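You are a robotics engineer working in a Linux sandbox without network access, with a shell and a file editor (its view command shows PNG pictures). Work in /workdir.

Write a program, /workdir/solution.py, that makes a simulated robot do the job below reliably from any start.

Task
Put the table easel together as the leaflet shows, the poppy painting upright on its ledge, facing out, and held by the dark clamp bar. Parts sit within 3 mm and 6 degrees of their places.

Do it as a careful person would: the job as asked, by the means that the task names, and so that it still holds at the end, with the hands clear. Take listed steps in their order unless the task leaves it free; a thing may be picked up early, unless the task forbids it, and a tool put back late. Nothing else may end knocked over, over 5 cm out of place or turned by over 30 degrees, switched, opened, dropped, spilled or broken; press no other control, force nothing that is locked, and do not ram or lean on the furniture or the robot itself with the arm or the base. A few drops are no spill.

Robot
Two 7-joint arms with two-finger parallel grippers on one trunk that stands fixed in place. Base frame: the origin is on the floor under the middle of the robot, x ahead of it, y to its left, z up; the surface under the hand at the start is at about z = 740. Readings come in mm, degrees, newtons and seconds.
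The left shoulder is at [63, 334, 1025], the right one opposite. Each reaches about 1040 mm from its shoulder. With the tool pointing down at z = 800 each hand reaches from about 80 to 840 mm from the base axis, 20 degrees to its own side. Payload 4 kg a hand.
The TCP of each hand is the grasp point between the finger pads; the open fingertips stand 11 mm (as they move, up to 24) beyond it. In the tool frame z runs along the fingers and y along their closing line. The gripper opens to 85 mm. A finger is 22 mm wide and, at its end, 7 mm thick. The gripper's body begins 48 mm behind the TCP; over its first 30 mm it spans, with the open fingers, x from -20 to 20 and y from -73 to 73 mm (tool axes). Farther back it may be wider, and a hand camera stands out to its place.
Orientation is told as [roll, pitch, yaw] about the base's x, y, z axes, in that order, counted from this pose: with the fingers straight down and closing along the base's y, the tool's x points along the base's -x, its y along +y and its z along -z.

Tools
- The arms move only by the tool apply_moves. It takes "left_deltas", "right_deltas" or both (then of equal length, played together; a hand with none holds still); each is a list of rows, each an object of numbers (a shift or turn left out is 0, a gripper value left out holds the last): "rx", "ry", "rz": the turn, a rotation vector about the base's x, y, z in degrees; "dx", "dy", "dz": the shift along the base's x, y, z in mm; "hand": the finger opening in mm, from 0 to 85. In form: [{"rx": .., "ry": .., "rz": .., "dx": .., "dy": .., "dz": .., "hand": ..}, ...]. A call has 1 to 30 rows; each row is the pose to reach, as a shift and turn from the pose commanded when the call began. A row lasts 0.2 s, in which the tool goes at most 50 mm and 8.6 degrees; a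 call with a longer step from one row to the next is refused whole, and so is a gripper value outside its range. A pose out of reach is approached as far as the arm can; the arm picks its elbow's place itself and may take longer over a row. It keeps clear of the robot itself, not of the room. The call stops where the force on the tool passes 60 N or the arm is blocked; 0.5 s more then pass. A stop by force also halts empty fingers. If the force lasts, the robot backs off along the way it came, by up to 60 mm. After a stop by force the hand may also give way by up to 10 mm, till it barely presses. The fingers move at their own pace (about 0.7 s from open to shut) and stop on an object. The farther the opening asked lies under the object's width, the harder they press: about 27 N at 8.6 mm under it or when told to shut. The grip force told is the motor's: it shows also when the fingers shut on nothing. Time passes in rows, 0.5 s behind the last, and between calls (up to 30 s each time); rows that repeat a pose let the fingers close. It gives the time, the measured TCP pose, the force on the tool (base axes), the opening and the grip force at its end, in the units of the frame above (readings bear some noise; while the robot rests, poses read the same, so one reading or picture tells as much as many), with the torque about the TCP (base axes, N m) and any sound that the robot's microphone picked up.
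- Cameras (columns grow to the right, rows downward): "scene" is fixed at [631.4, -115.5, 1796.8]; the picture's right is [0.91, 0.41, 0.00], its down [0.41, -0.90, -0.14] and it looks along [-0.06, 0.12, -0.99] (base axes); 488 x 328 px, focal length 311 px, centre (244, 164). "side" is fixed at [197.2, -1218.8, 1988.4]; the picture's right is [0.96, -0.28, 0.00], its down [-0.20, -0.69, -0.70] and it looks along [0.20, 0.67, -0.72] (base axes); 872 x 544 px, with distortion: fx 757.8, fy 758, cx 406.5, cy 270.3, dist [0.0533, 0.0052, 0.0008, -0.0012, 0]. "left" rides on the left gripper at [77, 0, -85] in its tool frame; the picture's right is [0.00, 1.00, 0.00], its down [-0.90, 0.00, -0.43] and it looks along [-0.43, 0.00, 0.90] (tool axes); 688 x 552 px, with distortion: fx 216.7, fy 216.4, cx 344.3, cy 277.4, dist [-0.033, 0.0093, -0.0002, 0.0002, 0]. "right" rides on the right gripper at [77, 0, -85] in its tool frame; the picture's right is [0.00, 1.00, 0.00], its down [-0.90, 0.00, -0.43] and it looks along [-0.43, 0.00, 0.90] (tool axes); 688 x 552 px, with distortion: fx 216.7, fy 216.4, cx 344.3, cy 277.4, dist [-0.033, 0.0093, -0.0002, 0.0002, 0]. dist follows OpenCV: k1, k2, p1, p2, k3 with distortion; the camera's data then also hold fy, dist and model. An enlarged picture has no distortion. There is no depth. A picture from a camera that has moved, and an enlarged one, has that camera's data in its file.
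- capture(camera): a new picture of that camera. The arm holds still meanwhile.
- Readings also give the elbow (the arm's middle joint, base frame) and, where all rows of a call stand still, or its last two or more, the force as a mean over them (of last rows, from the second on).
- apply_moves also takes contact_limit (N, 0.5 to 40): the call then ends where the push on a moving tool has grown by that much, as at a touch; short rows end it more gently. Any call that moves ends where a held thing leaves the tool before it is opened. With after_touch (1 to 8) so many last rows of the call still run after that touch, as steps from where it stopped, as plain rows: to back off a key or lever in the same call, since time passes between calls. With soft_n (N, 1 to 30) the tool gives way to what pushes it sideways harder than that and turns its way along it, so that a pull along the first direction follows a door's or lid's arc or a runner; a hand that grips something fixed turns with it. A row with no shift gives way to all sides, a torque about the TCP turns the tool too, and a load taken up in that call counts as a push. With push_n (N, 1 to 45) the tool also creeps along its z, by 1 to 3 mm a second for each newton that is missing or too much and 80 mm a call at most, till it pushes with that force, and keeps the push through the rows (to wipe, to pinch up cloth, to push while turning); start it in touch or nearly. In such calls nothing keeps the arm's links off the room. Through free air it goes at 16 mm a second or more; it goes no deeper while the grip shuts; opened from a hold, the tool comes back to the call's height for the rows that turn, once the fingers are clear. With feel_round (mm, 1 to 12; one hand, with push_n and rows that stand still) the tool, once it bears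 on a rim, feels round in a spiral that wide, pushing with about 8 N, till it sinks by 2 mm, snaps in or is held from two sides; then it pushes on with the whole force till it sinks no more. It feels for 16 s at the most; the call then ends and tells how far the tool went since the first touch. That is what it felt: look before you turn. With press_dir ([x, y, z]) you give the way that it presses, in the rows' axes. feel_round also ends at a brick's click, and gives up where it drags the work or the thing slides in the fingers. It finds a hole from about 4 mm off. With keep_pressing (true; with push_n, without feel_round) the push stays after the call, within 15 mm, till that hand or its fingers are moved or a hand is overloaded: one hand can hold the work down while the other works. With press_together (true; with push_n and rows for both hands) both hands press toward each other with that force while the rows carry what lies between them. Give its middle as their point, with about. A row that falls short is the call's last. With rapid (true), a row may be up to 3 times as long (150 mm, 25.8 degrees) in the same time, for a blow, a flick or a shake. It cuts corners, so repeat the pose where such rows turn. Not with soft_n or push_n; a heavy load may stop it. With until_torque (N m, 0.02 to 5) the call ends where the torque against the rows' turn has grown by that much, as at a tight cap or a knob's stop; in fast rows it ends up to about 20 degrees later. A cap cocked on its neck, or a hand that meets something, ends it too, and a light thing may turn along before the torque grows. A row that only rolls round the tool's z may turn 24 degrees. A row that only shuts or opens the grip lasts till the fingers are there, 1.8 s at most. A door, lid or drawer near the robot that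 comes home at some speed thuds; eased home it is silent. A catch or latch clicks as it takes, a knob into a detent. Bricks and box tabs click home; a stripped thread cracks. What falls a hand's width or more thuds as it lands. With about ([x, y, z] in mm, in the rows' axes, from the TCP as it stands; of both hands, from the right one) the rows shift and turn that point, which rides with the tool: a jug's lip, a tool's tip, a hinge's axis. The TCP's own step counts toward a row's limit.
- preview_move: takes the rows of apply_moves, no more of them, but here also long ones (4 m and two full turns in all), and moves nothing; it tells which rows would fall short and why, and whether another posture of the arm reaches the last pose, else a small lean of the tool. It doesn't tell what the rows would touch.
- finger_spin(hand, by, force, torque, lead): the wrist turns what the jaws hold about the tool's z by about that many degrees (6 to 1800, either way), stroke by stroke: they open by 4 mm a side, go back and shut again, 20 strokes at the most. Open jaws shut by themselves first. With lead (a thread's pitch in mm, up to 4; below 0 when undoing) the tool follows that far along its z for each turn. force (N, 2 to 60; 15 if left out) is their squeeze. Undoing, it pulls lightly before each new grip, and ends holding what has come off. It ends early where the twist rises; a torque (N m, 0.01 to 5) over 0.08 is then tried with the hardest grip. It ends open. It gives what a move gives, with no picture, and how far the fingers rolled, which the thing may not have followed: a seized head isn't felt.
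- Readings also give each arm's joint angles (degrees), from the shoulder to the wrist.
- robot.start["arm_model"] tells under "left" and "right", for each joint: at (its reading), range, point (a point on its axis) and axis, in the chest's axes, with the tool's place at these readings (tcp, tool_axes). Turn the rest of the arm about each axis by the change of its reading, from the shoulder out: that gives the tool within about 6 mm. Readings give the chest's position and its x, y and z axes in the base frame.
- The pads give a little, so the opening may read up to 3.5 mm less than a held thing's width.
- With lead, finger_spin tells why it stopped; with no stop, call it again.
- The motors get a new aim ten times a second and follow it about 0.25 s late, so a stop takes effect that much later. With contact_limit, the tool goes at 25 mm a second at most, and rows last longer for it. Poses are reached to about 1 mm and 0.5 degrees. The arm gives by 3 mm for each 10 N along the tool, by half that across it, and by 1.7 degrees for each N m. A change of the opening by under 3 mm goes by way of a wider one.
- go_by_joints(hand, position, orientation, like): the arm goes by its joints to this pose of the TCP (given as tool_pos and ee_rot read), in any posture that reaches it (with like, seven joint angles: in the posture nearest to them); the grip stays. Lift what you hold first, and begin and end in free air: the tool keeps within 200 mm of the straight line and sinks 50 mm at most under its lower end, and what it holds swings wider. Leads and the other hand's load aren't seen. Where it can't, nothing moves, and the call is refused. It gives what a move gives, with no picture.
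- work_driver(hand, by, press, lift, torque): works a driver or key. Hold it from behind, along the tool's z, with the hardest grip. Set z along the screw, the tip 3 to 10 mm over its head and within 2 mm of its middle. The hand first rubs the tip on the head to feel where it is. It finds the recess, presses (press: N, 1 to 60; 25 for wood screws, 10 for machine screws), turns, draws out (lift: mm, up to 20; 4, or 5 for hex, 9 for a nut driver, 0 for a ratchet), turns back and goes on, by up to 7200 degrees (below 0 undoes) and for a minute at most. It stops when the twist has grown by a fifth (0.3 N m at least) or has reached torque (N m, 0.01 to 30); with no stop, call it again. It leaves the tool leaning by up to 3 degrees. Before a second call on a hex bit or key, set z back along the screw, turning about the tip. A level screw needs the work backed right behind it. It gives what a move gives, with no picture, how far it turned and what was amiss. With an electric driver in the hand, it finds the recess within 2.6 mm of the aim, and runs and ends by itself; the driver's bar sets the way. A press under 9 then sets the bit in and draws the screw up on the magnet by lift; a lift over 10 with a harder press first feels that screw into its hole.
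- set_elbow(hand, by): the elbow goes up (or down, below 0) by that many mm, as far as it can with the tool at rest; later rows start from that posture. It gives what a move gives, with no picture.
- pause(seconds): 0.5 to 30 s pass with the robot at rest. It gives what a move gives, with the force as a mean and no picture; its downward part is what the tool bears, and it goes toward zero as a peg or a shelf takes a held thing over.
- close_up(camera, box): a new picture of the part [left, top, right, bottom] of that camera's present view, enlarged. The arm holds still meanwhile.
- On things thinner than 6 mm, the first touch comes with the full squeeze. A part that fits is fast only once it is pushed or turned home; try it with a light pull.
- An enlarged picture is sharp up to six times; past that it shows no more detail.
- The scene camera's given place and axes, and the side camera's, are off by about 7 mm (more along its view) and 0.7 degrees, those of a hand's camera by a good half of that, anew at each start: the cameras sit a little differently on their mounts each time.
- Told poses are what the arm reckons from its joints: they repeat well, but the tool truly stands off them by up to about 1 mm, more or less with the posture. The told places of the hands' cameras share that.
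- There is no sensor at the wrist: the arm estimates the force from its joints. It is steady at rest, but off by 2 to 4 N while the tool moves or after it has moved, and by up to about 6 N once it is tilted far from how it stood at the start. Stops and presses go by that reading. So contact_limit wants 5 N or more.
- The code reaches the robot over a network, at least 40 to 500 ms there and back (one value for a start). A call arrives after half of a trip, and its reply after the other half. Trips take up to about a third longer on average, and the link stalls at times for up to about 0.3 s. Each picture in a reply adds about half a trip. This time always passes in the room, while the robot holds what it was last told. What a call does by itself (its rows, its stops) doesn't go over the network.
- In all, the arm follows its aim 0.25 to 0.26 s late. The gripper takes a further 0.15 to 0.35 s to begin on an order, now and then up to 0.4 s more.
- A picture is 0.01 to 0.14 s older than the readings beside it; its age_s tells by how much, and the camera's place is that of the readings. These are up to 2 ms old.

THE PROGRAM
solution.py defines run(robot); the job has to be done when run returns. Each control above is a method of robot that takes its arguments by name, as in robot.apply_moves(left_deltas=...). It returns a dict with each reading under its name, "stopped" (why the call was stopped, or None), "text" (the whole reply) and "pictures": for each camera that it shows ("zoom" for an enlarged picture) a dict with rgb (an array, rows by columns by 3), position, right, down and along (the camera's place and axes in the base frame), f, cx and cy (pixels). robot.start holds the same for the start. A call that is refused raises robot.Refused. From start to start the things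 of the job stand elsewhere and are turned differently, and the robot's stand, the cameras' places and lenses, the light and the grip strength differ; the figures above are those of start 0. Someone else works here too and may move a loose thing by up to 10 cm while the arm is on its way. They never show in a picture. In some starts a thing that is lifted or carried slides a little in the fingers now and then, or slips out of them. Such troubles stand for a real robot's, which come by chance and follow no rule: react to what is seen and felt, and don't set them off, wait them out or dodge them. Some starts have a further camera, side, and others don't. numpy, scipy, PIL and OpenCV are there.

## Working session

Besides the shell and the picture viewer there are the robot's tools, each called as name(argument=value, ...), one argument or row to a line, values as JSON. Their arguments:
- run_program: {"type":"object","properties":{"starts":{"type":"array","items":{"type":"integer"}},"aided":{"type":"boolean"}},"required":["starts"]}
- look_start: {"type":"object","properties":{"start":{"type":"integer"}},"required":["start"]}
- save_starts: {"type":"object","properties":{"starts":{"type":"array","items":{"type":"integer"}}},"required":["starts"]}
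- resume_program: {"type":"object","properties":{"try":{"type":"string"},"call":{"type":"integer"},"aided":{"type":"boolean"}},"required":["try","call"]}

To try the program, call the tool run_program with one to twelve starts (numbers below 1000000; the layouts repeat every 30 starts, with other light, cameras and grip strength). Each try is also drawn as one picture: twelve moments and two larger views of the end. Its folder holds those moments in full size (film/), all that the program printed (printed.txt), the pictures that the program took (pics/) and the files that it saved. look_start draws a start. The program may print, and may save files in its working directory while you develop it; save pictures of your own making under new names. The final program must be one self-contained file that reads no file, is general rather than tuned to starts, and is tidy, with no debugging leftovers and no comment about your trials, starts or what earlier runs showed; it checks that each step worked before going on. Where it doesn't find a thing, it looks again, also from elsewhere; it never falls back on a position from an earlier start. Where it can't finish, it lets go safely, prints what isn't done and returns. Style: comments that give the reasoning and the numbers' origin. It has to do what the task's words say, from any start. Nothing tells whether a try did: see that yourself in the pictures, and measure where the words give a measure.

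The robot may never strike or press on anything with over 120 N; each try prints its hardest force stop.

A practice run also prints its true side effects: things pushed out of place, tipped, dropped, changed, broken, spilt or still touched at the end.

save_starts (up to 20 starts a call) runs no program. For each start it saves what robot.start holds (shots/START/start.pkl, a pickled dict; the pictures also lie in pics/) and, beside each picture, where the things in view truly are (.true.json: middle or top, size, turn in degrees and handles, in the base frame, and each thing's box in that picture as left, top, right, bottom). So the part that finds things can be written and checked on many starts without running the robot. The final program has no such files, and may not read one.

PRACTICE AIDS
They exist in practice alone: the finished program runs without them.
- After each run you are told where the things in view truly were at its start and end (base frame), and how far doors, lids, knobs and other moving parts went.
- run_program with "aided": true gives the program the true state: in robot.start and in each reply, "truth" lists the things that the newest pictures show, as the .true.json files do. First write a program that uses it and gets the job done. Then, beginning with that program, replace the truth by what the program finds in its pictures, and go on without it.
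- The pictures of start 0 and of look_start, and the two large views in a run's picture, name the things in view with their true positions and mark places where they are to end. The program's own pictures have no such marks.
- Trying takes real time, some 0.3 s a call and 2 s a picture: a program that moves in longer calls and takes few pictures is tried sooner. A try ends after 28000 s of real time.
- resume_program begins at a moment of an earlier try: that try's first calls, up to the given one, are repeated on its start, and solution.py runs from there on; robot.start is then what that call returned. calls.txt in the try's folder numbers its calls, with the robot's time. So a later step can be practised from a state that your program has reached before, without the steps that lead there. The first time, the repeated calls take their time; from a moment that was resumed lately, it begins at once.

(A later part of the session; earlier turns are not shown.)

```bash
cd /workdir && cat src/j_work.py
```

```text
# ---------------------------------------------------------------------------
# Fitting parts, checking them, and getting over setbacks
# ---------------------------------------------------------------------------

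TRIES = 10  # at one step
# How a part may have slid between the pads (tool axes): turned about their closing line, and shifted.
SLIDES = np.array([shift(x, 0, z) @ turned for turned in (turn(y=angle) for angle in range(-30, 31))
                   for x in range(-8, 9, 2) for z in range(-6, 15, 2)])


def shows_poppies(view, T):
    """Whether the front of a painting at T has blooms, redder than its canvas, above its middle. Its back is plain."""
    y, z = np.meshgrid(np.arange(-70, 71, 2), np.arange(25, 106, 2))
    rgb = view.colours(view.project(apply(T, np.dstack([np.full(y.shape, -5), y, z])))[0])
    redness = (rgb[..., 0] - rgb[..., 1]) / (rgb[..., 0] + rgb[..., 1] + 20)
    blooms = redness > np.median(redness) + 0.06
    log('poppies', blooms.mean(), z[blooms].mean() if blooms.any() else None)  #DEV
    return blooms.mean() > 0.02 and z[blooms].mean() > PAINTING.middle[2]


class Work(Handling):
    def standing(self, parts):
        """What is known of the base, and of the given parts in it, before another look at them."""
        guesses = {self.base: Guess(BASE, self.base.pose, [2, 2, 0.1, *LEVEL, 1], BASE.middle)}
        for step in [step for step in self.steps if step.part in parts]:
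            if step.part.shape is POST:
                # It has 0.3 mm of play in its socket, and stands upright until the ledge's weight tips it forward.
                guesses[step.part] = Guess(POST, step.seat(), [0.25, 0.25, 0.4, 0.15, 0.6, 1], np.zeros(3), True)
            else:
                guesses[step.part] = Guess(step.part.shape, step.part.pose, [1.5] * 6, np.zeros(3), True)
        return guesses

    def in_fingers(self, hand, T):
        """What is known of a held part: it can slide between the pads, and turn about their closing line."""
        pads = inv(T) @ hand.pads
        closing = np.abs(pads[:3, 1]) > 0.7
        return Guess(hand.load.shape, T, np.r_[np.where(closing, 1, 4), np.where(closing, 5, 1)], pads[:3, 3])

    def make_out(self, views, guesses):
        """Fits parts (each with its guess) all at once, so that the cameras' errors cancel between them.

        Notes their poses. Gives whether each is there, leaving out those of which too little shows to tell.
        """
        def merit(sightings):
            return np.mean([seen.support for seen in sightings if seen.samples > 20] or [0])

        sightings = fit(views, list(guesses.values()), self.things(guesses), 4)
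        if merit(sightings) < SURE:
            others = [fit(views, list(guesses.values()), self.things(guesses), reach) for reach in (1, 16)]
            sightings = max([sightings] + [each for each in others if merit(each) > merit(sightings) + 0.02], key=merit)
        DEV.show('measure')  #DEV
        there = {}
        for part, seen in zip(guesses, sightings):
            DEV.compare(part, seen, f'  moved {gap(guesses[part].pose, seen.pose)}')  #DEV
            if seen.samples > (20 if seen.support > SEEN else 100):
                there[part] = seen.support > SEEN
            if there.get(part, True):
                part.pose = seen.pose
                if part.fitted:
                    part.place = inv(sightings[0].pose) @ part.pose
        return there

    def make_out_on(self, views, step, guess, candidates):
        """Finds the step's part, at its guess or a candidate pose, along with what carries it. Gives what isn't there."""
        seen = locate(views, guess, self.things([step.part]), candidates)
        there = self.make_out(views, {**self.standing(step.carriers), step.part: guess._replace(pose=seen.pose)})
        return [part for part in [step.part, *step.carriers] if not there.get(part, part is not step.part)]

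    def measure(self, hand, step, watchers):
        """Finds the held part and what it is to go on in the same pictures."""
        part, expected = hand.load, hand.at @ hand.hold
        views = [self.view(each, step.mouths(), 35) for each in watchers]
        views.append(self.view(watchers[-1], np.vstack([step.mouths(), apply(expected, part.shape.corners)]), 70))
        slid = hand.pads @ SLIDES @ inv(hand.pads) @ expected
        for each in self.make_out_on(views, step, self.in_fingers(hand, expected), slid):
            raise Setback(f"the {each.name} isn't to be seen where it should be")
        log('  rel', gap(step.seat(), part.pose))  #DEV
        hand.hold = inv(hand.at) @ part.pose

    def steady(self, hand):
        """Holds the base by the foot on the hand's side: pushed sideways, it slides at 2 N."""
        foot = self.base.pose @ shift(y=101 * hand.side) @ turn(z=90)
        obstacles = self.obstacles(hand)
        grips = [foot @ pinch(0, 58 * end, 12, end, tilt, 22) for end in (1, -1) for tilt in (25, 15)]
        grips = [T for T in grips if finger_room(obstacles, 45, T) > 4]
        k = self.travel(hand, [[T @ shift(z=-50), T] for T in grips], 45)
        if k is None:
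            return False
        if not hand.feel_to(grips[k]):
            raise Setback("the steadying hand met something")
        hand.grip(0)
        return True

    def watch(self, hand, step):
        """Brings the other hand to where it sees the joint. Gives the hands whose cameras do."""
        other = self.other(hand)
        sights = [(azimuth, elevation) for round_by, elevation in step.sights
                  for azimuth in (180 + round_by * hand.side, -round_by * hand.side)]
        if step.part.shape is PEG and self.steady(other):
            return [hand, other]
        return [hand, other] if self.face(other, step.mouths().mean(0) + (0, 0, 10), sights, 220) else [hand]

    def ease_in(self, hand, step, rim, watchers):
        """Brings the part past an edge that it meets rim mm short of its seat. Gives the aim's allowance.

        The base slides under the least drag, so a part that bears on the edge is lifted, looked at
        again and tried a little to the side. Going 4.5 mm too far presses with 7 N or so.
        """
        way = step.direction()
        across = np.array([self.base.pose[:3, 0], np.cross(way, self.base.pose[:3, 0])])
        # Friction leaves the arm some tenths of a mm off its aim, alike in like moves.
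        allowance = gap(hand.at @ hand.hold, hand.aim @ hand.hold)
        for k, aside in enumerate(step.asides):
            allowance[:3] -= allowance[:3] @ way * way
            aside = np.r_[aside @ across, 0, 0, 0]
            hand.play([moved(step.short_of_seat(rim + mm), allowance + aside) @ inv(hand.hold)
                       for mm in (4, 2, 0.5, -1, -2.5, -4.5, -4.5)])
            miss = gap(step.short_of_seat(rim), hand.at @ hand.hold)
            log('  peck', k, aside[:3], miss)  #DEV
            if miss[:3] @ way > 1.8:
                return allowance + aside
            allowance -= 0.4 * (miss - aside)
            hand.play([shift(*(-mm * way)) @ hand.aim for mm in (4, 9, 9)])
            if k % 5 == 1:
                self.measure(hand, step, watchers)
        raise Setback("it catches on an edge")

    def insert(self, hand, step, watchers):
        allowance = np.zeros(6)
        for rim in [rim for rim in step.rims if rim < step.to_go() + 2]:
            if step.to_go() > rim + 8:
                hand.feel_to(moved(step.short_of_seat(rim + 4), allowance) @ inv(hand.hold))
            allowance = self.ease_in(hand, step, rim, watchers)
        hand.feel_to(moved(step.short_of_seat(-1), allowance) @ inv(hand.hold))
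        hand.press(step.direction(), step.push)

    def inspect(self, step, views):
        """Looks for the step's part, let go, in its place or on the way there, and notes whether it is home."""
        part = step.part
        way = [step.short_of_seat(mm) @ turn(x=roll) for mm in np.arange(0, step.depth, 2) for roll in range(-4, 5)]
        if part in self.make_out_on(views, step, Guess(part.shape, step.seat(), [2] * 6, np.zeros(3)), way):
            part.pose = None
        elif step.seated():
            part.place = inv(self.base.pose) @ part.pose
        log('INSPECT', step.title, DEV.rec.n, part.pose is not None and (gap(step.seat(), part.pose), step.seated()))  #DEV
        self.settle()

    def check_easel(self, current=None):
        """Looks the easel over from both sides of its front: what has been fitted, and the current step's part.

        Gives the steps that are amiss and can't be done again, because later parts cover theirs.
        """
        whole = apply(self.base.pose, box(-60, 40, -112, 112, 0, 262))
        views = []
        for hand in [hand for hand in self.hands if not hand.load]:
            self.park(self.other(hand))
            for rounds in ((60, 70, 80), (30, 0, -30)):
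                sights = [(180 - round_by * hand.side, elevation) for elevation in (25, 35, 50) for round_by in rounds]
                if self.face(hand, whole.mean(0), sights, 320, (90, -90, 0), 25):
                    views.append(self.view(hand, whole, 20))
        seen = locate(views, self.standing([])[self.base], self.things([self.base]))
        if seen.support < SEEN:
            self.lose(self.base)
            raise Setback("the easel isn't to be seen where it stood")
        self.base.pose = seen.pose
        self.settle()
        if current:
            self.inspect(current, views)
        done = [step for step in self.steps if step.part.fitted]
        there = self.make_out(views, self.standing([step.part for step in done]))
        log('CHECK', [(step.title, there.get(step.part), bool(step.seated()), round(float(step.to_go()), 1), round(float(step.off(0)[0]), 1)) for step in done])  #DEV
        if there.get(self.painting):
            there[self.painting] = any(shows_poppies(view, self.painting.pose) for view in views)
        amiss = [step for step in done if step.part in there and not (there[step.part] and step.seated())]
        while amiss and (amiss[-1] is done.pop() or not self.ledge.fitted):
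            part = amiss.pop().part
            part.place = None
            if not there[part]:
                self.lose(part)
        self.settle()
        return amiss

    def find_front(self, hand):
        """The painting's shape is alike in four poses: a look at its face tells which it is in.

        Face down, it is taken to have fallen from upright by the shortest way.
        """
        middle = shift(*PAINTING.middle)
        poses = [self.painting.pose @ middle @ half @ inv(middle) for half in HALF_TURNS]
        for P in sorted(poses, key=lambda P: (P[2, 0] > 0.5, apart(P, self.base.pose)[1])):
            if P[2, 0] > 0.5:
                self.painting.pose = P
                return
            ahead = 180 if P[2, 0] < -0.9 else np.degrees(np.arctan2(-P[1, 0], -P[0, 0]))
            sights = [(ahead + round_by, elevation) for elevation in (45, 55, 70) for round_by in (0, 30, -30)]
            if self.face(hand, apply(P, PAINTING.middle), sights, 260):
                view = self.view(hand, apply(P, PAINTING.corners), 20)
                seen = locate([view], Guess(PAINTING, P, [1] * 6, PAINTING.middle), self.things([self.painting]))
                DEV.show('front')  #DEV
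                DEV.compare(self.painting, seen, 'front')  #DEV
                if seen.support < SEEN:
                    break
                if shows_poppies(view, seen.pose):
                    self.painting.pose = seen.pose
                    return
        self.lose(self.painting)
        raise Setback("its poppies aren't to be seen")

    def put_in(self, step):
        part = step.part
        if not step.known():
            self.find_missing(self.focus, [(90, 62), (-90, 62)])  # from the sides this time
        if not step.known():
            raise Impasse(f"the {step.title if part.pose is None else 'base'} isn't to be found")
        hand = next((each for each in self.hands if each.load is part), None)
        if hand is None:
            self.free_hands(keep=False)
            if part is self.painting and not step.engaged():
                self.find_front(self.nearer_hand(step))
            hand = self.pick(step)
        engaged = step.engaged()

        def way():
            return [T @ inv(hand.hold) for T in step.lead_in() + [step.short_of_seat(mm) for mm in (step.depth, 5)]]

        if not engaged and self.travel(hand, [way()]) is None:
            raise Setback("there is no way to its place")
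        self.leaflet_back = 0
        watchers = self.watch(hand, step)
        self.measure(hand, step, watchers)
        if not engaged:
            if finger_room(self.obstacles(hand), round(hand.opening), *way()) < 0:
                self.free_hands(keep=False)
                raise Setback("it has slid too far in the fingers")
            hand.move([step.short_of_seat(step.depth + 6) @ inv(hand.hold)], pace=0.2)
            self.measure(hand, step, watchers)
        self.insert(hand, step, watchers)
        self.measure(hand, step, watchers)
        if not step.engaged():
            raise Setback("it didn't go in")
        for each in watchers:
            self.withdraw(each)
        places = np.vstack([apply(T, part.shape.corners) for T in (step.seat(), part.pose)])
        self.focus = places.mean(0)
        self.inspect(step, [self.view(each, places, 60) for each in watchers])
        if not part.fitted:
            raise Setback("it isn't home")

    def free_hands(self, keep):
        """Backs the hands off. A part that is still held loose is put back where it came from, unless it is kept."""
        for hand in sorted(self.hands, key=lambda hand: hand.load is not None):
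            step = next((step for step in self.steps if step.part is hand.load), None)
            if hand.has_lost_load():
                self.withdraw(hand)
                self.lose(step.part)
            elif step is None or step.engaged():
                self.withdraw(hand)
            else:
                inside = step.depth + step.hover - step.to_go() if step.known() else 0
                if inside > 5 and step.off(step.to_go())[0] < 30:
                    hand.move([shift(*-inside * step.direction()) @ hand.at], pace=0.2)
                if not keep:
                    self.park(self.other(hand))
                    self.lay(hand, step.part.origin)

    def recover(self, step, keep):
        """Finds out anew how things stand: in the easel if the trouble was there, and on the table."""
        part = step.part
        self.free_hands(keep)
        where = self.focus if part.pose is None else apply(part.pose, part.shape.middle)
        if self.base.pose is not None and where is not None and not part.fitted:
            if np.linalg.norm((where - self.base.pose[:3, 3])[:2]) < 105:
                self.check_easel(None if any(hand.load for hand in self.hands) else step)
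        if self.base.pose is None or not (part.fitted or step.engaged()):
            self.find_missing(where)

    def assemble(self):
        """Works through the steps. Gives those that the last check finds amiss."""
        self.survey()
        setbacks, unsure = collections.Counter(), False
        while True:
            waiting = [step for step in self.steps if not step.part.fitted]
            step = (waiting or self.steps[-1:])[0]
            try:
                if unsure:
                    self.recover(step, keep=setbacks[step] % 2)  # every other time with a new grasp
                elif waiting:
                    self.put_in(step)
                else:
                    amiss = self.check_easel()
                    if all(step.part.fitted for step in self.steps):
                        return amiss
                unsure = False
            except (Setback, self.robot.Refused) as trouble:
                print(f"The {step.title}: {trouble}.")
                setbacks[step] += 1
                unsure = True
                if setbacks[step] == TRIES:
                    raise Impasse(f"{TRIES} tries at the {step.title} came to nothing") from trouble

    def stand_back(self):
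        """Lets go of everything and takes the hands away, as far as each can."""
        with contextlib.suppress(Setback, self.robot.Refused):
            self.free_hands(keep=False)
        for hand in self.hands:
            with contextlib.suppress(Setback, self.robot.Refused):
                self.park(hand)


def run(robot):
    work = Work(robot)
    try:
        amiss = ", ".join(step.title for step in work.assemble())
        print(f"Not seen in place at the end: {amiss}." if amiss else "The easel is together and has been checked.")
    except (Impasse, Setback, robot.Refused) as trouble:
        undone = [step.title for step in work.steps if not step.part.fitted] or ["the last check"]
        print(f"Not done: {', '.join(undone)} ({trouble}).")
    finally:
        work.stand_back()
```

```bash
cd /workdir && cat src/a_geom.py src/b_shapes.py src/d_kin.py
```

```text
import collections
import contextlib
import functools
import itertools

import cv2
import numpy as np
from scipy.spatial import ConvexHull
from scipy.spatial.transform import Rotation
from scipy.stats import qmc

# ---------------------------------------------------------------------------
# Poses: 4x4 matrices in mm; angles in degrees
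# ---------------------------------------------------------------------------


def unit(v):
    v = np.asarray(v, float)
    return v / np.maximum(np.linalg.norm(v, axis=-1, keepdims=True), 1e-12)


def pose(axes=np.eye(3), at=(0, 0, 0)):
    T = np.eye(4)
    T[:3, :3], T[:3, 3] = axes, at
    return T


def shift(x=0.0, y=0.0, z=0.0):
    return pose(at=(x, y, z))


def turn(x=0.0, y=0.0, z=0.0):
    """The turn by a rotation vector."""
    return pose(Rotation.from_rotvec([x, y, z], degrees=True).as_matrix())


def inv(T):
    return pose(T[:3, :3].T, -T[:3, :3].T @ T[:3, 3])


def apply(T, points):
    return np.asarray(points, float) @ T[:3, :3].T + T[:3, 3]


def rotvec(R):
    return Rotation.from_matrix(R).as_rotvec(degrees=True)


def gap(A, B):
    """Shift and rotation vector (base axes) that lead from pose A to pose B."""
    return np.r_[B[:3, 3] - A[:3, 3], rotvec(B[:3, :3] @ A[:3, :3].T)]


def apart(A, B):
    """Distance and angle between two poses."""
    g = gap(A, B)
    return np.linalg.norm(g[:3]), np.linalg.norm(g[3:])


def moved(A, g):
    """The inverse of gap()."""
    return pose(turn(*g[3:])[:3, :3] @ A[:3, :3], A[:3, 3] + g[:3])


def between(A, B, mm, degrees):
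    """Poses from A (left out) to B, in equal steps no longer than given."""
    dist, angle = apart(A, B)
    n = int(max(1, np.ceil(dist / mm), np.ceil(angle / degrees)))
    g = gap(A, B)
    return [moved(A, g * i / n) for i in range(1, n + 1)]


def through(poses, mm, degrees):
    return [T for A, B in zip(poses, poses[1:]) for T in between(A, B, mm, degrees)]


def onto(a, b):
    """The rotation vector that turns direction a onto direction b."""
    axis = np.cross(a, b)
    return unit(axis) * np.degrees(np.arctan2(np.linalg.norm(axis), a @ b))


X, Y, Z = np.eye(3)
DOWN = pose(np.diag([-1.0, 1.0, -1.0]))  # the tool at roll = pitch = yaw = 0


# ---------------------------------------------------------------------------
# Shapes: unions of convex solids, for fitting pictures and for keeping clear
# ---------------------------------------------------------------------------

# The hand camera on its mount as told (tool frame; its x right, y down, z ahead).
MOUNT = shift(77, 0, -84.6) @ turn(y=-25.46) @ turn(z=90)


def box(x0, x1, y0, y1, z0, z1):
    return np.array(list(itertools.product((x0, x1), (y0, y1), (z0, z1))), float)


def prism(outline, y0, y1):
    """An (x, z) outline drawn out along y."""
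    return np.array([(x, y, z) for x, z in outline for y in (y0, y1)], float)


def circle(radius, x=0.0, z=0.0, sides=16):
    return [(x + radius * np.cos(a), z + radius * np.sin(a)) for a in np.arange(sides) * 2 * np.pi / sides]


class Shape:
    """Solids (each given by its corners), and the rims of holes: (corners, outward normal of the face)."""

    def __init__(self, solids, rims=(), spacing=2.5, rounding=0.0):
        self.solids, self.rims, self.planes = solids, rims, []
        self.corners = np.vstack(solids)
        self.middle = (self.corners.min(0) + self.corners.max(0)) / 2
        self.radius = np.linalg.norm(self.corners - self.middle, axis=1).max()
        edges = []  # two ends, the normals of the two faces, the solid's number, the edge's radius
        for k, (corners, radius) in enumerate(zip(solids, np.broadcast_to(rounding, len(solids)))):
            planes = np.unique(ConvexHull(corners).equations.round(5) + 0.0, axis=0)
            self.planes.append(planes)
            on = np.abs(corners @ planes[:, :3].T + planes[:, 3]) < 0.02
            for i, j in zip(*np.nonzero(np.triu(on.T.astype(int) @ on == 2, 1))):
                edges.append((*corners[on[:, i] & on[:, j]], planes[i, :3], planes[j, :3], k, radius))
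        for corners, normal in rims:
            for a, b in zip(corners, np.roll(corners, 1, 0)):
                edges.append((a, b, normal, unit(corners.mean(0) - (a + b) / 2), -1, 0.0))
        rows = []
        for number, (a, b, n1, n2, k, radius) in enumerate(edges):
            count = max(1, round(np.linalg.norm(b - a) / (spacing if k >= 0 else 1.5)))
            t = (np.arange(count)[:, None] + 0.5) / count
            rows.append(np.c_[a + t * (b - a), np.tile(np.r_[unit(b - a), n1, n2, k, radius, number], (count, 1))])
        rows = np.vstack(rows)
        self.cloud = rows[:, :3]
        # Where two solids meet there is no edge to be seen.
        for k, planes in enumerate(self.planes):
            inside = (rows[:, :3] @ planes[:, :3].T + planes[:, 3]).max(1) < 0.05
            rows = rows[~inside | (rows[:, 12] == k) | (rows[:, 12] < 0)]
        self.points, self.tangents, self.normal1, self.normal2 = (rows[:, i:i + 3] for i in (0, 3, 6, 9))
        self.is_rim, self.rounding, self.edge = rows[:, 12] < 0, rows[:, 13], rows[:, 14].astype(int)

    def distance(self, points):
        """How far points lie outside (a lower bound; below 0 inside)."""
        return np.min([(planes[:, :3] @ points.T + planes[:, 3:]).max(0) for planes in self.planes], 0)

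    def hides(self, points, eye, grown=0.0):
        """Which points it hides from the eye."""
        hidden = np.zeros(len(points), bool)
        for planes in self.planes:
            at_eye = (planes[:, :3] @ eye + planes[:, 3] - grown)[:, None]
            if at_eye.max() < 0:  # the camera's own housing
                continue
            at_point = planes[:, :3] @ points.T + planes[:, 3:] - grown
            slope = at_eye - at_point
            cut = -at_point / np.where(np.abs(slope) < 1e-9, 1e-9, slope)
            enter = np.where(slope <= -1e-9, cut, 0).max(0).clip(0, None)
            leave = np.where(slope > -1e-9, cut, 1).min(0).clip(None, 1)
            hidden |= enter < leave
        return hidden


def clearance(a, A, b, B, far=30.0):
    """The room between shape a at pose A and shape b at pose B; no more than far."""
    room = far
    for one, other, T in ((a, b, inv(B) @ A), (b, a, inv(A) @ B)):
        low, high = other.corners.min(0) - far, other.corners.max(0) + far
        corners = apply(T, one.corners)
        if (corners.max(0) < low).any() or (corners.min(0) > high).any():
            return far
        points = apply(T, one.cloud)
        points = points[((points > low) & (points < high)).all(1)]
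        if len(points):
            room = min(room, other.distance(points).min())
    return room


def mortises(half_x, half_y, *faces):
    """The rims of the two rectangular holes for the posts, on faces given as (z, +1 or -1)."""
    return [(np.array([(i * half_x, y + j * half_y, z) for i, j in ((-1, -1), (1, -1), (1, 1), (-1, 1))]),
             np.array([0.0, 0.0, way])) for y in (-POST_Y, POST_Y) for z, way in faces]


# The kit, as measured in calibrated close-ups. Each part's axes are those of the finished easel:
# x to its back, y to the robot's left, z up. The bars have their origin under the middle between
# their two holes, a post in its foot, a peg where head and shaft meet.
POST_Y = 60.0
HOLE_Z = 62.0  # a post's peg hole, above its foot
BASE = Shape([box(-20, 20, -90, 90, 0, 38), box(-75, 75, 90, 112, 0, 26), box(-75, 75, -112, -90, 0, 26)],
             mortises(10.3, 7.3, (38, 1)), rounding=[0.5, 2, 2])
POST = Shape([prism([(-10, 0), (10, 0), (10, 225), (6, 240), (-6, 240), (-10, 225)], -7, 7),
              prism([(-6, 240), (6, 240), (6, 251), (2.5, 258), (-2.5, 258), (-6, 251)], -4, 4)],
             [(prism(circle(3.3, z=HOLE_Z), 7 * way, 0)[::2], np.array([0.0, way, 0.0])) for way in (-1, 1)],
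             rounding=0.8)
PEG = Shape([np.vstack([prism(circle(7), 0, 16.5), prism(circle(5.5), 18, 0)[::2]]),
             np.vstack([prism(circle(3), -16.7, 0), prism(circle(1.8), -18, 0)[::2]])], spacing=1.2)
LEDGE = Shape([box(-47, 16, -105, 105, 0, 14), box(-28, 16, -80, 80, 14, 28),
               prism([(-47, 14), (-42, 14), (-42, 21), (-44, 25), (-47, 25)], -105, 105)],
              mortises(10.6, 7.6, (28, 1), (0, -1)), rounding=0.5)
CLAMP = Shape([box(-28, 16, -85, 85, 0, 22), box(-28, -24, -30, 30, -7, 0)],
              mortises(10.7, 7.7, (22, 1), (0, -1)), rounding=0.5)
RAIL = Shape([box(-12, 12, -80, 80, 0, 14)], mortises(6.5, 4.5, (14, 1), (0, -1)), rounding=0.5)
PAINTING = Shape([box(-5, 5, -90, 90, 0, 120)])
# The drawing board, from the middle of its top: the plate, four battens, the painting's stand, the pegs' cradles.
BOARD = Shape([box(-150, 150, -400, 400, -8, 0)]
              + [box(-125, end, y - 5, y + 5, 0, 8) for y, end in ((320, 100), (190, 100), (-190, -15), (-310, -15))]
              + [box(x, x + 7, -300, -180, 0, 14) for x in (32.5, 50.5)]
              + [box(x, x + 3, y, y + 16, 0, 3) for x in (-114, -99) for y in (-68, 52)], spacing=5)
# Only to keep clear of, also from the board's top: the table, and the room behind the board in which
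# the leaflet leans back (265 mm high, at 54 degrees).
TABLE = Shape([box(-400, 700, -800, 800, -60, -8)], spacing=200)
LEAFLET = Shape([prism([(160, -8), (352, 257), (480, -8)], -360, 360)], spacing=15)


def fingertip(opening):
    """How far the fingertips stand beyond the TCP: they swing on 57 mm links, from 11 mm when open."""
    return np.sqrt(57.15 ** 2 - (opening / 2 - 4.9) ** 2) - 33


@functools.lru_cache(None)
def hand_shape(opening):
    """The gripper with its camera and wrist, in the tool frame."""
    y, tip = opening / 2, fingertip(opening)
    knuckle = (57 + 0.13 * opening, -61 - 0.2 * opening)

    def link(outline, width):  # a (y, z) outline drawn out along x
        return prism(outline, -width / 2, width / 2)[:, [1, 0, 2]]

    finger = [box(-11, 11, y, y + 7, tip - 38, tip), box(-8, 8, y + 7, y + 12, tip - 40, tip - 7),
              link([(y + 2, tip - 38), (y + 14, tip - 38), (y + 32, tip - 48), knuckle,
                    (knuckle[0] - 3, knuckle[1] - 8), (30, -86)], 28),
              link([(y + 2, tip - 52), (y + 14, tip - 58), (20, -84), (6, -78)], 39)]
    # The wrist widens in this model, to leave more room where it swings wider.
    wrist = np.array([(x, y, z) for radius, z in ((41, -95), (62, -340)) for x, y in circle(radius, sides=8)])
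    camera = apply(MOUNT, box(-20, 20, -15, 15, -25, 4))
    return Shape(finger + [solid * (1, -1, 1) for solid in finger]
                 + [link([(-16, -48), (16, -48), (38, -76), (38, -95), (-38, -95), (-38, -76)], 32), wrist, camera,
                    box(30, 75, -46, 46, -165, -126), box(30, 75, -8, 8, -126, -98), box(-56, -30, -16, 16, -124, -84)], spacing=5)


# ---------------------------------------------------------------------------
# The arm's kinematics, to choose postures that stay clear of the joint limits
# ---------------------------------------------------------------------------


def wound_up(q):
    """Which rows of joint angles have the shoulder or the wrist turned over, as they get by degrees in long use."""
    return (np.abs(q[:, 0]) > 90) | (np.abs(q[:, 2]) > 110) | (np.abs(q[:, 4]) > 90) | (q[:, 5] < 0)


class Chain:
    def __init__(self, model, chest):
        self.zero = np.array(model["at"], float)
        self.low, self.high = np.array(model["range"], float).T
        self.points = apply(chest, model["point"])
        self.axes = unit(model["axis"]) @ chest[:3, :3].T
        axes = Rotation.from_matrix(np.array(model["tool_axes"]).T).as_matrix()
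        self.tool = chest @ pose(axes, model["tcp"])
        self.cross = np.array([np.cross(np.eye(3), a) for a in self.axes])

    def forward(self, q):
        """For rows of joint angles: tool poses, joint points and joint axes."""
        angle = np.radians(q - self.zero)[:, :, None, None]
        turns = np.eye(3) + np.sin(angle) * self.cross + (1 - np.cos(angle)) * (self.cross @ self.cross)
        R, t = np.tile(np.eye(3), (len(q), 1, 1)), np.zeros((len(q), 3))
        points, axes = [], []
        for i in range(7):
            points.append(R @ self.points[i] + t)
            axes.append(R @ self.axes[i])
            R = R @ turns[:, i]
            t = points[-1] - R @ self.points[i]
        T = np.tile(np.eye(4), (len(q), 1, 1))
        T[:, :3, :3], T[:, :3, 3] = R, t
        return T @ self.tool, np.stack(points, 1), np.stack(axes, 1)

    def solve(self, goal, q, rounds):
        """Damped least squares from each row of q; gives the angles and which rows got there."""
        for _ in range(rounds):
            T, points, axes = self.forward(q)
            # 300 mm (the wrist-to-tool length) weigh as much as one radian.
            miss = np.c_[(goal[:3, 3] - T[:, :3, 3]) / 300,
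                         np.radians(rotvec(goal[:3, :3] @ T[:, :3, :3].transpose(0, 2, 1)))]
            Jt = np.concatenate([np.cross(axes, T[:, None, :3, 3] - points) / 300, axes], 2)
            step = (Jt @ np.linalg.solve(Jt.transpose(0, 2, 1) @ Jt + 1e-3 * np.eye(6), miss[..., None]))[..., 0]
            step /= np.maximum(1, np.abs(step).max(1, keepdims=True) / 0.5)
            q = np.clip(q + np.degrees(step), self.low, self.high)
        return q, np.linalg.norm(miss, axis=1) < 0.01

    def strain(self, q):
        """Grows near joint limits and the straight wrist, and with a low or inward elbow."""
        room = np.minimum(q - self.low, self.high - q)
        elbow = self.forward(q)[1][:, 3]
        outward = elbow[:, 1] * np.sign(self.points[0, 1])
        return ((np.maximum(0, 1 - room / 30) ** 2).sum(1) * 10
                + np.maximum(0, 1 - q[:, 5] / 25) ** 2 * 6
                + np.maximum(0, 1 - (elbow[:, 2] - self.points[1, 2]) / 400) ** 2 * 5
                + np.maximum(0, 1 - outward / 330) ** 2 * 5)

    def raised(self, T, level):
        """The tool lifted to that height, and drawn in as it rises where the arm (735 mm to the wrist) would stretch."""
        rise = max(0, level - T[2, 3])
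        wrist = apply(T, (0, 0, -310)) + (0, 0, rise) - self.points[1]
        beyond = np.linalg.norm(wrist[:2]) - np.sqrt(max(0, 690 ** 2 - wrist[2] ** 2))
        return shift(*-np.clip(beyond, 0, 0.7 * rise) * unit(wrist[:2]), rise) @ T

    def postures(self, path):
        """Postures at path[0] from which the whole path can be followed, with their strain, best first."""
        seeds = np.array([[a, 35, b, 90, 0, 70, c]
                          for a, b in ((-40, -60), (0, -30), (20, 0), (40, 30), (80, 60))
                          for c in (-120, 0, 120)], float)
        first, ok = self.solve(path[0], seeds, 30)
        first = first[ok & ~wound_up(first)]
        worst = self.follow(first, path) if len(first) else np.zeros(0)
        order = [i for i in np.argsort(worst) if np.isfinite(worst[i])]
        return first[order], worst[order]

    def follow(self, q, path):
        """Tracks a path from each row of q, as the arm does. Gives the worst strains (inf where it falls short)."""
        worst, at_first = np.zeros(len(q)), self.strain(q)
        for T in through(path, 60, 15):
            q, ok = self.solve(T, q, 4)
            strain = self.strain(q)
            at_first = np.minimum(at_first, strain)  # getting out of a strained posture is no strain
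            worst = np.where(ok, np.maximum(worst, strain * (strain > at_first + 1)), np.inf)
            if np.isinf(worst).all():
                break
        return np.maximum(worst, self.strain(q))
```

```bash
cd /workdir && cat src/e_hand.py src/f_bench.py
```

```text
# ---------------------------------------------------------------------------
# One arm: moves in absolute poses, its fingers and its camera
# ---------------------------------------------------------------------------


class Setback(Exception):
    """A step didn't work out; it may be tried again."""


class Impasse(Exception):
    """There is no use in trying on."""


class Hand:
    def __init__(self, robot, readings, name):
        self.robot, self.readings, self.name = robot, readings, name
        self.side = 1 if name == "left" else -1
        chest = pose(np.array(readings["chest axes"]).T, readings["chest position"])
        self.chain = Chain(readings["arm_model"][name], chest)
        self.lens = readings["pictures"][name]
        self.mount = MOUNT
        self.aim = self.at  # the commanded pose, from which a call's rows count
        self.trail = []  # the way by which it last travelled
        self.load = None  # the part in the fingers
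        self.hold = None  # its pose in the tool frame
        self.width = None  # what the fingers shut to on it

    def reading(self, key):
        return np.array(self.readings[f"{self.name}_{key}"], float)

    @property
    def at(self):
        axes = Rotation.from_euler("xyz", self.reading("ee_rot"), degrees=True).as_matrix()
        return pose(axes, self.reading("tool_pos")) @ DOWN

    @property
    def opening(self):
        return float(self.reading("opening"))

    @property
    def shape(self):
        return hand_shape(int(np.clip(round(self.opening), 0, 85)))

    @property
    def joints(self):
        return self.reading("joint angles")[None]

    @property
    def pads(self):
        """The tool's pose, moved to where the fingertips bear on a part."""
        return self.at @ shift(z=fingertip(self.opening) - 5)

    def has_lost_load(self):
        return self.load is not None and self.opening < self.width - 4  # the pads give by up to 3.5 mm

    def note(self, reply):
        self.readings.update(reply)
        if self.load:
            self.load.pose = self.at @ self.hold

    def movers(self):
        return [(self.shape, np.eye(4))] + ([(self.load.shape, self.hold)] if self.load else [])

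    def rows(self, poses, opening=None):
        rows, before = [], np.zeros(3)
        for T in poses:
            row = gap(self.aim, T)
            # Past half a turn the rotation vector has to go on growing, not flip.
            row[3:] = before = min(row[3:], row[3:] - 360 * unit(row[3:]), key=lambda r: np.linalg.norm(r - before))
            rows.append(dict(zip(("dx", "dy", "dz", "rx", "ry", "rz"), row.tolist())))
            if opening is not None:
                rows[-1]["hand"] = float(opening)
        return {f"{self.name}_deltas": rows}

    def reaches(self, path):
        """Asks the robot, which also knows where its trunk and its other arm are."""
        turns = [B for A, B in zip(path, path[1:]) if sum(apart(A, B)) > 0.1] + path[-1:]
        return "fall short" not in self.robot.preview_move(**self.rows(turns[:30]))["text"]

    def play(self, poses, opening=None, **options):
        """Runs through the poses, one a row if that isn't too long. Gives why it was stopped, or None."""
        poses = through([self.aim] + poses, 48, 8.3)
        for first in range(0, len(poses), 30):
            batch = poses[first:first + 30]
            reply = self.robot.apply_moves(**self.rows(batch, opening), **options)
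            self.note(reply)
            self.aim = self.at if reply["stopped"] else batch[-1]
            if self.has_lost_load():
                raise Setback("it slipped out of the fingers")
            if reply["stopped"]:
                return reply["stopped"]
        return None

    def move(self, path, opening=None, pace=1.0):
        """Through free air along the path, easing off and in so that the arm is at rest afterwards."""
        dense = [self.aim] + through([self.aim] + path, 4.6 * pace, 0.8 * pace)  # tenths of a row
        last, marks = len(dense) - 1, [0]
        while marks[-1] < last:
            marks.append(marks[-1] + max(1, min(10, marks[-1] + 3, (last - marks[-1] + 1) // 2)))
        stopped = self.play([dense[i] for i in marks[1:] + [last]], opening)
        dist, angle = apart(self.at, path[-1])
        if stopped or dist > 8 or angle > 3 or np.linalg.norm(self.reading("contact_force")) > 12 and dist > 1.5:
            self.play([self.at] * 2)  # so as not to bear on whatever is in the way
            self.aim = self.at
            raise Setback(f"the {self.name} arm fell short")
        if dist > 1.5 or angle > 1:  # poses are reached better than this: a sudden stop has put the aim off
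            self.aim = self.at
            self.play(path[-1:] * 2)

    def feel(self, goal, newtons, step=5.0):
        """Goes slowly until the push has grown by so much. Gives why it was stopped, or None."""
        return self.play(between(self.aim, goal, step, 1.0) + [goal], contact_limit=newtons)

    def feel_to(self, goal):
        """Gives whether it got there. The force reading alone may stop it, so it sets off up to three times."""
        for _ in range(3):
            if not self.feel(goal, 10):
                break
        return apart(self.at, goal)[0] < 2.5

    def press(self, direction, newtons):
        """Pushes with up to that force, then eases off. Against a stop the arm yields 0.6 mm a newton."""
        if not self.feel(shift(*(0.7 * newtons * direction)) @ self.aim, max(5, newtons), 2.0):
            self.play([shift(*(gap(self.aim, self.at)[:3] @ direction * direction)) @ self.aim])

    def grip(self, opening):
        self.play([self.aim] * 3, opening)

    def change_posture(self, goal, angles):
        orientation = Rotation.from_matrix((goal @ DOWN)[:3, :3]).as_euler("xyz", degrees=True)
        try:
            self.note(self.robot.go_by_joints(hand=self.name, position=goal[:3, 3].tolist(),
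                                              orientation=orientation.tolist(), like=angles.tolist()))
        except self.robot.Refused:
            return False
        self.aim = self.at
        return True

    def picture(self, points):
        """An enlarged picture that frames the points, six times at most: past that it shows no more."""
        local = apply(inv(self.at @ self.mount), points)
        flat = np.clip(local[:, :2] / np.maximum(local[:, 2:], 1), -1.7, 1.7)
        k1, k2 = self.lens.get("dist", (0, 0))[:2]
        r2 = (flat ** 2).sum(1, keepdims=True)
        size = np.array(self.lens["rgb"].shape[1::-1])
        pixels = flat * (1 + k1 * r2 + k2 * r2 ** 2) * self.lens["f"] + (self.lens["cx"], self.lens["cy"])
        low, high = np.clip(pixels.min(0), 0, size), np.clip(pixels.max(0), 0, size)
        half = size / 2 * np.clip(((high - low) / size).max(), 1 / 6, 0.9)
        middle = np.clip((low + high) / 2, half, size - half)
        frame = np.r_[middle - half, middle + half].round().astype(int).tolist()
        return self.robot.close_up(camera=self.name, box=frame)["pictures"]["zoom"]


def viewpoint(eye, azimuth, elevation, roll):
    """The tool pose that has the camera at eye and points down from that azimuth and elevation.

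    With no roll the camera is on the hand's underside, or on the azimuth's side of an upright hand.
    """
    return shift(*eye) @ turn(z=azimuth - 180) @ turn(y=elevation - 90) @ DOWN @ turn(z=roll) @ shift(*-MOUNT[:3, 3])


# ---------------------------------------------------------------------------
# The bench: what lies where, and how a hand gets about without touching it
# ---------------------------------------------------------------------------

EASY = 12.0  # the highest strain (see Chain.strain) that a planned posture may have


class Part:
    def __init__(self, name, shape):
        self.name, self.shape = name, shape
        self.pose = None  # None while it isn't known
        self.place = None  # its pose on the base, once it has been seen home in the easel
        self.origin = None  # the pose from which it was last picked up

    @property
    def fitted(self):
        return self.place is not None


def swing(A, B, long_way=False):
    """Poses from A to B: the tool's axis tilts the short way while the tool spins about it."""
    tilt = onto(A[:3, 2], B[:3, 2])
    spin = rotvec((turn(*tilt) @ A)[:3, :3].T @ B[:3, :3])[2]
    spin -= 360 * np.sign(spin) * long_way
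    n = int(1 + max(abs(spin), np.linalg.norm(tilt)) / 25)
    return [moved(A, np.r_[B[:3, 3] - A[:3, 3], tilt] * t) @ turn(z=spin * t) for t in np.arange(n + 1) / n]


def room(movers, T, obstacles, far=30.0):
    """How far things that ride with a tool at T (each a shape and its pose in the tool frame) are from obstacles."""
    return min(clearance(shape, T @ hold, *thing, far) for shape, hold in movers for thing in obstacles)


def levelled(T, z):
    """Upright at that height, with the same yaw."""
    return shift(*T[:2, 3], z) @ turn(z=np.degrees(np.arctan2(-T[0, 1], T[1, 1])))


def facing_robot(T):
    """For a shape that is alike from both sides: with its x away from the robot."""
    return T @ turn(z=180 * (T[0, 0] < 0))


class Bench:
    def __init__(self, robot):
        self.robot = robot
        readings = dict(robot.start)
        self.hands = [Hand(robot, readings, "right"), Hand(robot, readings, "left")]
        self.board, self.base = Part("drawing board", BOARD), Part("base", BASE)
        self.posts = [Part("post", POST), Part("post", POST)]
        self.pegs = [Part("peg", PEG), Part("peg", PEG)]
        self.ledge, self.painting = Part("ledge", LEDGE), Part("painting", PAINTING)
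        self.clamp, self.rail = Part("clamp bar", CLAMP), Part("top rail", RAIL)
        # Large parts come first: once they are known, their edges can't be taken for a smaller one's.
        self.parts = [self.board, self.base, self.ledge, *self.posts, self.painting, self.clamp, self.rail, *self.pegs]
        self.board.pose = shift(500, 0, 740)  # until it is seen: on the table, mid-way in the arms' reach
        self.steps = leaflet_steps(self)
        self.focus = None  # where a part was last lost
        self.leaflet_back = 0.0  # how much of the leaflet's room is known to be free

    def lose(self, part):
        self.focus, part.pose = apply(part.pose, part.shape.middle), None
        self.settle()

    def settle(self):
        """The base stands level on the board, and what is fitted goes with it."""
        if self.base.pose is not None:
            self.base.pose = levelled(facing_robot(self.base.pose), self.board.pose[2, 3])
        for part in self.parts:
            if part.fitted:
                part.pose = None if self.base.pose is None else self.base.pose @ part.place

    def floor(self, point):
        """The height of the board, or beside it of the table, under that point."""
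        x, y, _ = apply(inv(self.board.pose), point)
        return self.board.pose[2, 3] - 8 * (BOARD.distance(np.array([(x, y, -4)]))[0] > 0)

    def other(self, hand):
        return self.hands[hand is self.hands[0]]

    def things(self, without=()):
        """Shape and pose of all known parts, held ones too."""
        return [(part.shape, part.pose) for part in self.parts if part.pose is not None and part not in without]

    def obstacles(self, hand, without=()):
        other = self.other(hand)
        return self.things([hand.load, *without]) + [(other.shape, other.at), (TABLE, self.board.pose),
                                                     (LEAFLET, self.board.pose @ shift(x=self.leaflet_back))]

    def route(self, hand, movers, start, goal, obstacles, long_way):
        """The lowest way from start to goal that leaves 25 mm of room, or as much as its ends have."""
        lowest = min(start[2, 3], goal[2, 3])
        if self.focus is not None and any(part.pose is None for part in self.parts):
            lowest = max(lowest, self.board.pose[2, 3] + 300)  # over whatever got lost, wherever it is
        leaving, arriving = (min(25, room(movers, T, obstacles) - 2) for T in (start, goal))
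        if arriving < -2:
            return None
        for level in np.arange(lowest, max(lowest, self.board.pose[2, 3] + 460) + 1, 35):
            across = swing(hand.chain.raised(start, level), hand.chain.raised(goal, level), long_way)
            legs = ((across, 25), ([start, across[0]], min(8, leaving)), ([across[-1], goal], min(8, arriving)))
            if all(room(movers, T, obstacles) >= wanted for leg, wanted in legs for T in through(leg, 20, 6)):
                return [start] + across + [goal]
        return None

    def go_by_rows(self, hand, paths, opening, limit):
        """Goes to the beginning of the easiest path with a strain under the limit. Gives its number, or None."""
        joints, options = hand.joints, []
        for (k, path), long_way in itertools.product(enumerate(paths), (False, True)):
            way = swing(hand.at, path[0], long_way)
            strain = hand.chain.follow(joints, way + path)[0]
            if strain < limit:
                options.append((strain + 0.4 * len(way) + 0.3 * k, k, long_way))
        for _, k, long_way in sorted(options)[:8]:
            way = self.route(hand, hand.movers(), hand.at, paths[k][0], self.obstacles(hand), long_way)
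            if way and hand.chain.follow(joints, way + paths[k])[0] < 1.5 * limit and hand.reaches(way + paths[k]):
                hand.trail = []
                hand.move(way[1:], opening, 0.6 if hand.load else 1.0)
                hand.trail = way
                return k
        return None

    def travel(self, hand, paths, opening=None):
        """Goes to the beginning of one of the paths (best first) that the arm can follow. Gives its number, or None.

        If none suits the arm's present posture, it takes up another where it parks, far from everything.
        """
        k = self.go_by_rows(hand, paths, opening, EASY)
        if k is not None:
            return k
        options = []
        for k, path in enumerate(paths[:12]):
            start = min(self.parking(hand), key=lambda T: apart(T, path[0])[1])
            options += [(strain + 0.3 * k, start, posture)
                        for posture, strain in zip(*hand.chain.postures(swing(start, path[0]) + path))
                        if strain < 1.5 * EASY]
        for _, start, posture in sorted(options, key=lambda option: option[0])[:3]:
            log('posture change', hand.name, _, posture)  #DEV
            self.park(hand)
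            if hand.change_posture(start, posture):
                k = self.go_by_rows(hand, paths, opening, 2 * EASY)
                if k is not None:
                    return k
        return None

    def parking(self, hand):
        """Upright poses in front of the hand's own shoulder, well above the finished easel."""
        spot = hand.chain.points[1] * (1, 1, 0) + (380, 70 * hand.side, self.board.pose[2, 3] + 340)
        return [shift(*spot) @ turn(z=-yaw * hand.side) @ DOWN for yaw in (135, 90, 180, 45, 225, 0, 270, 315)]

    def park(self, hand):
        spots = self.parking(hand)
        while apart(hand.at, spots[0])[0] > 20 and self.go_by_rows(hand, [[T] for T in spots], None, np.inf) is None:
            back, hand.trail = hand.trail[::-1], []
            if not back or min(room(hand.movers(), T, self.obstacles(hand)) for T in through(back, 20, 6)) < 3:
                raise Setback(f"the {hand.name} arm finds no way back")
            hand.move(back, pace=0.6)
        if hand.opening < 80 and not hand.load:
            hand.grip(85)
        if wound_up(hand.joints)[0]:
            for posture in hand.chain.postures(spots[:1])[0][:3]:
                if hand.change_posture(spots[0], posture):
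                    break

    def face(self, hand, target, directions, distance, rolls=(180, 90, -90, 0), spread=10):
        """Brings the camera to that distance from the target, in one of the directions (azimuth, elevation).

        It then sees spread degrees around the target at least.
        """
        obstacles, other = self.obstacles(hand), self.other(hand)
        # The lens is wide: the hand may stand more upright than the line of sight, most so when side-on.
        steeper = {180: 20 - spread, 90: 48 - spread, -90: 48 - spread, 0: 10}
        goals = []
        for (azimuth, elevation), roll in itertools.product(directions, rolls):
            eye = apply(shift(*target) @ turn(z=azimuth) @ turn(y=-elevation), (distance, 0, 0))
            T = viewpoint(eye, azimuth, min(90, elevation + steeper[roll]), roll)
            if room(hand.movers(), T, obstacles) > 25 and clearance(hand.shape, T, other.shape, other.at, 70) > 60:
                goals.append([T])
        return self.travel(hand, goals) is not None

    def view(self, hand, points, margin=0.0):
        """An enlarged picture of the points and of margin mm around them."""
        points = (np.reshape(points, (-1, 1, 3)) + margin * np.vstack([np.eye(3), -np.eye(3)])).reshape(-1, 3)
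        return View(hand.picture(points), hand, [(each.shape, each.at) for each in self.hands])
```

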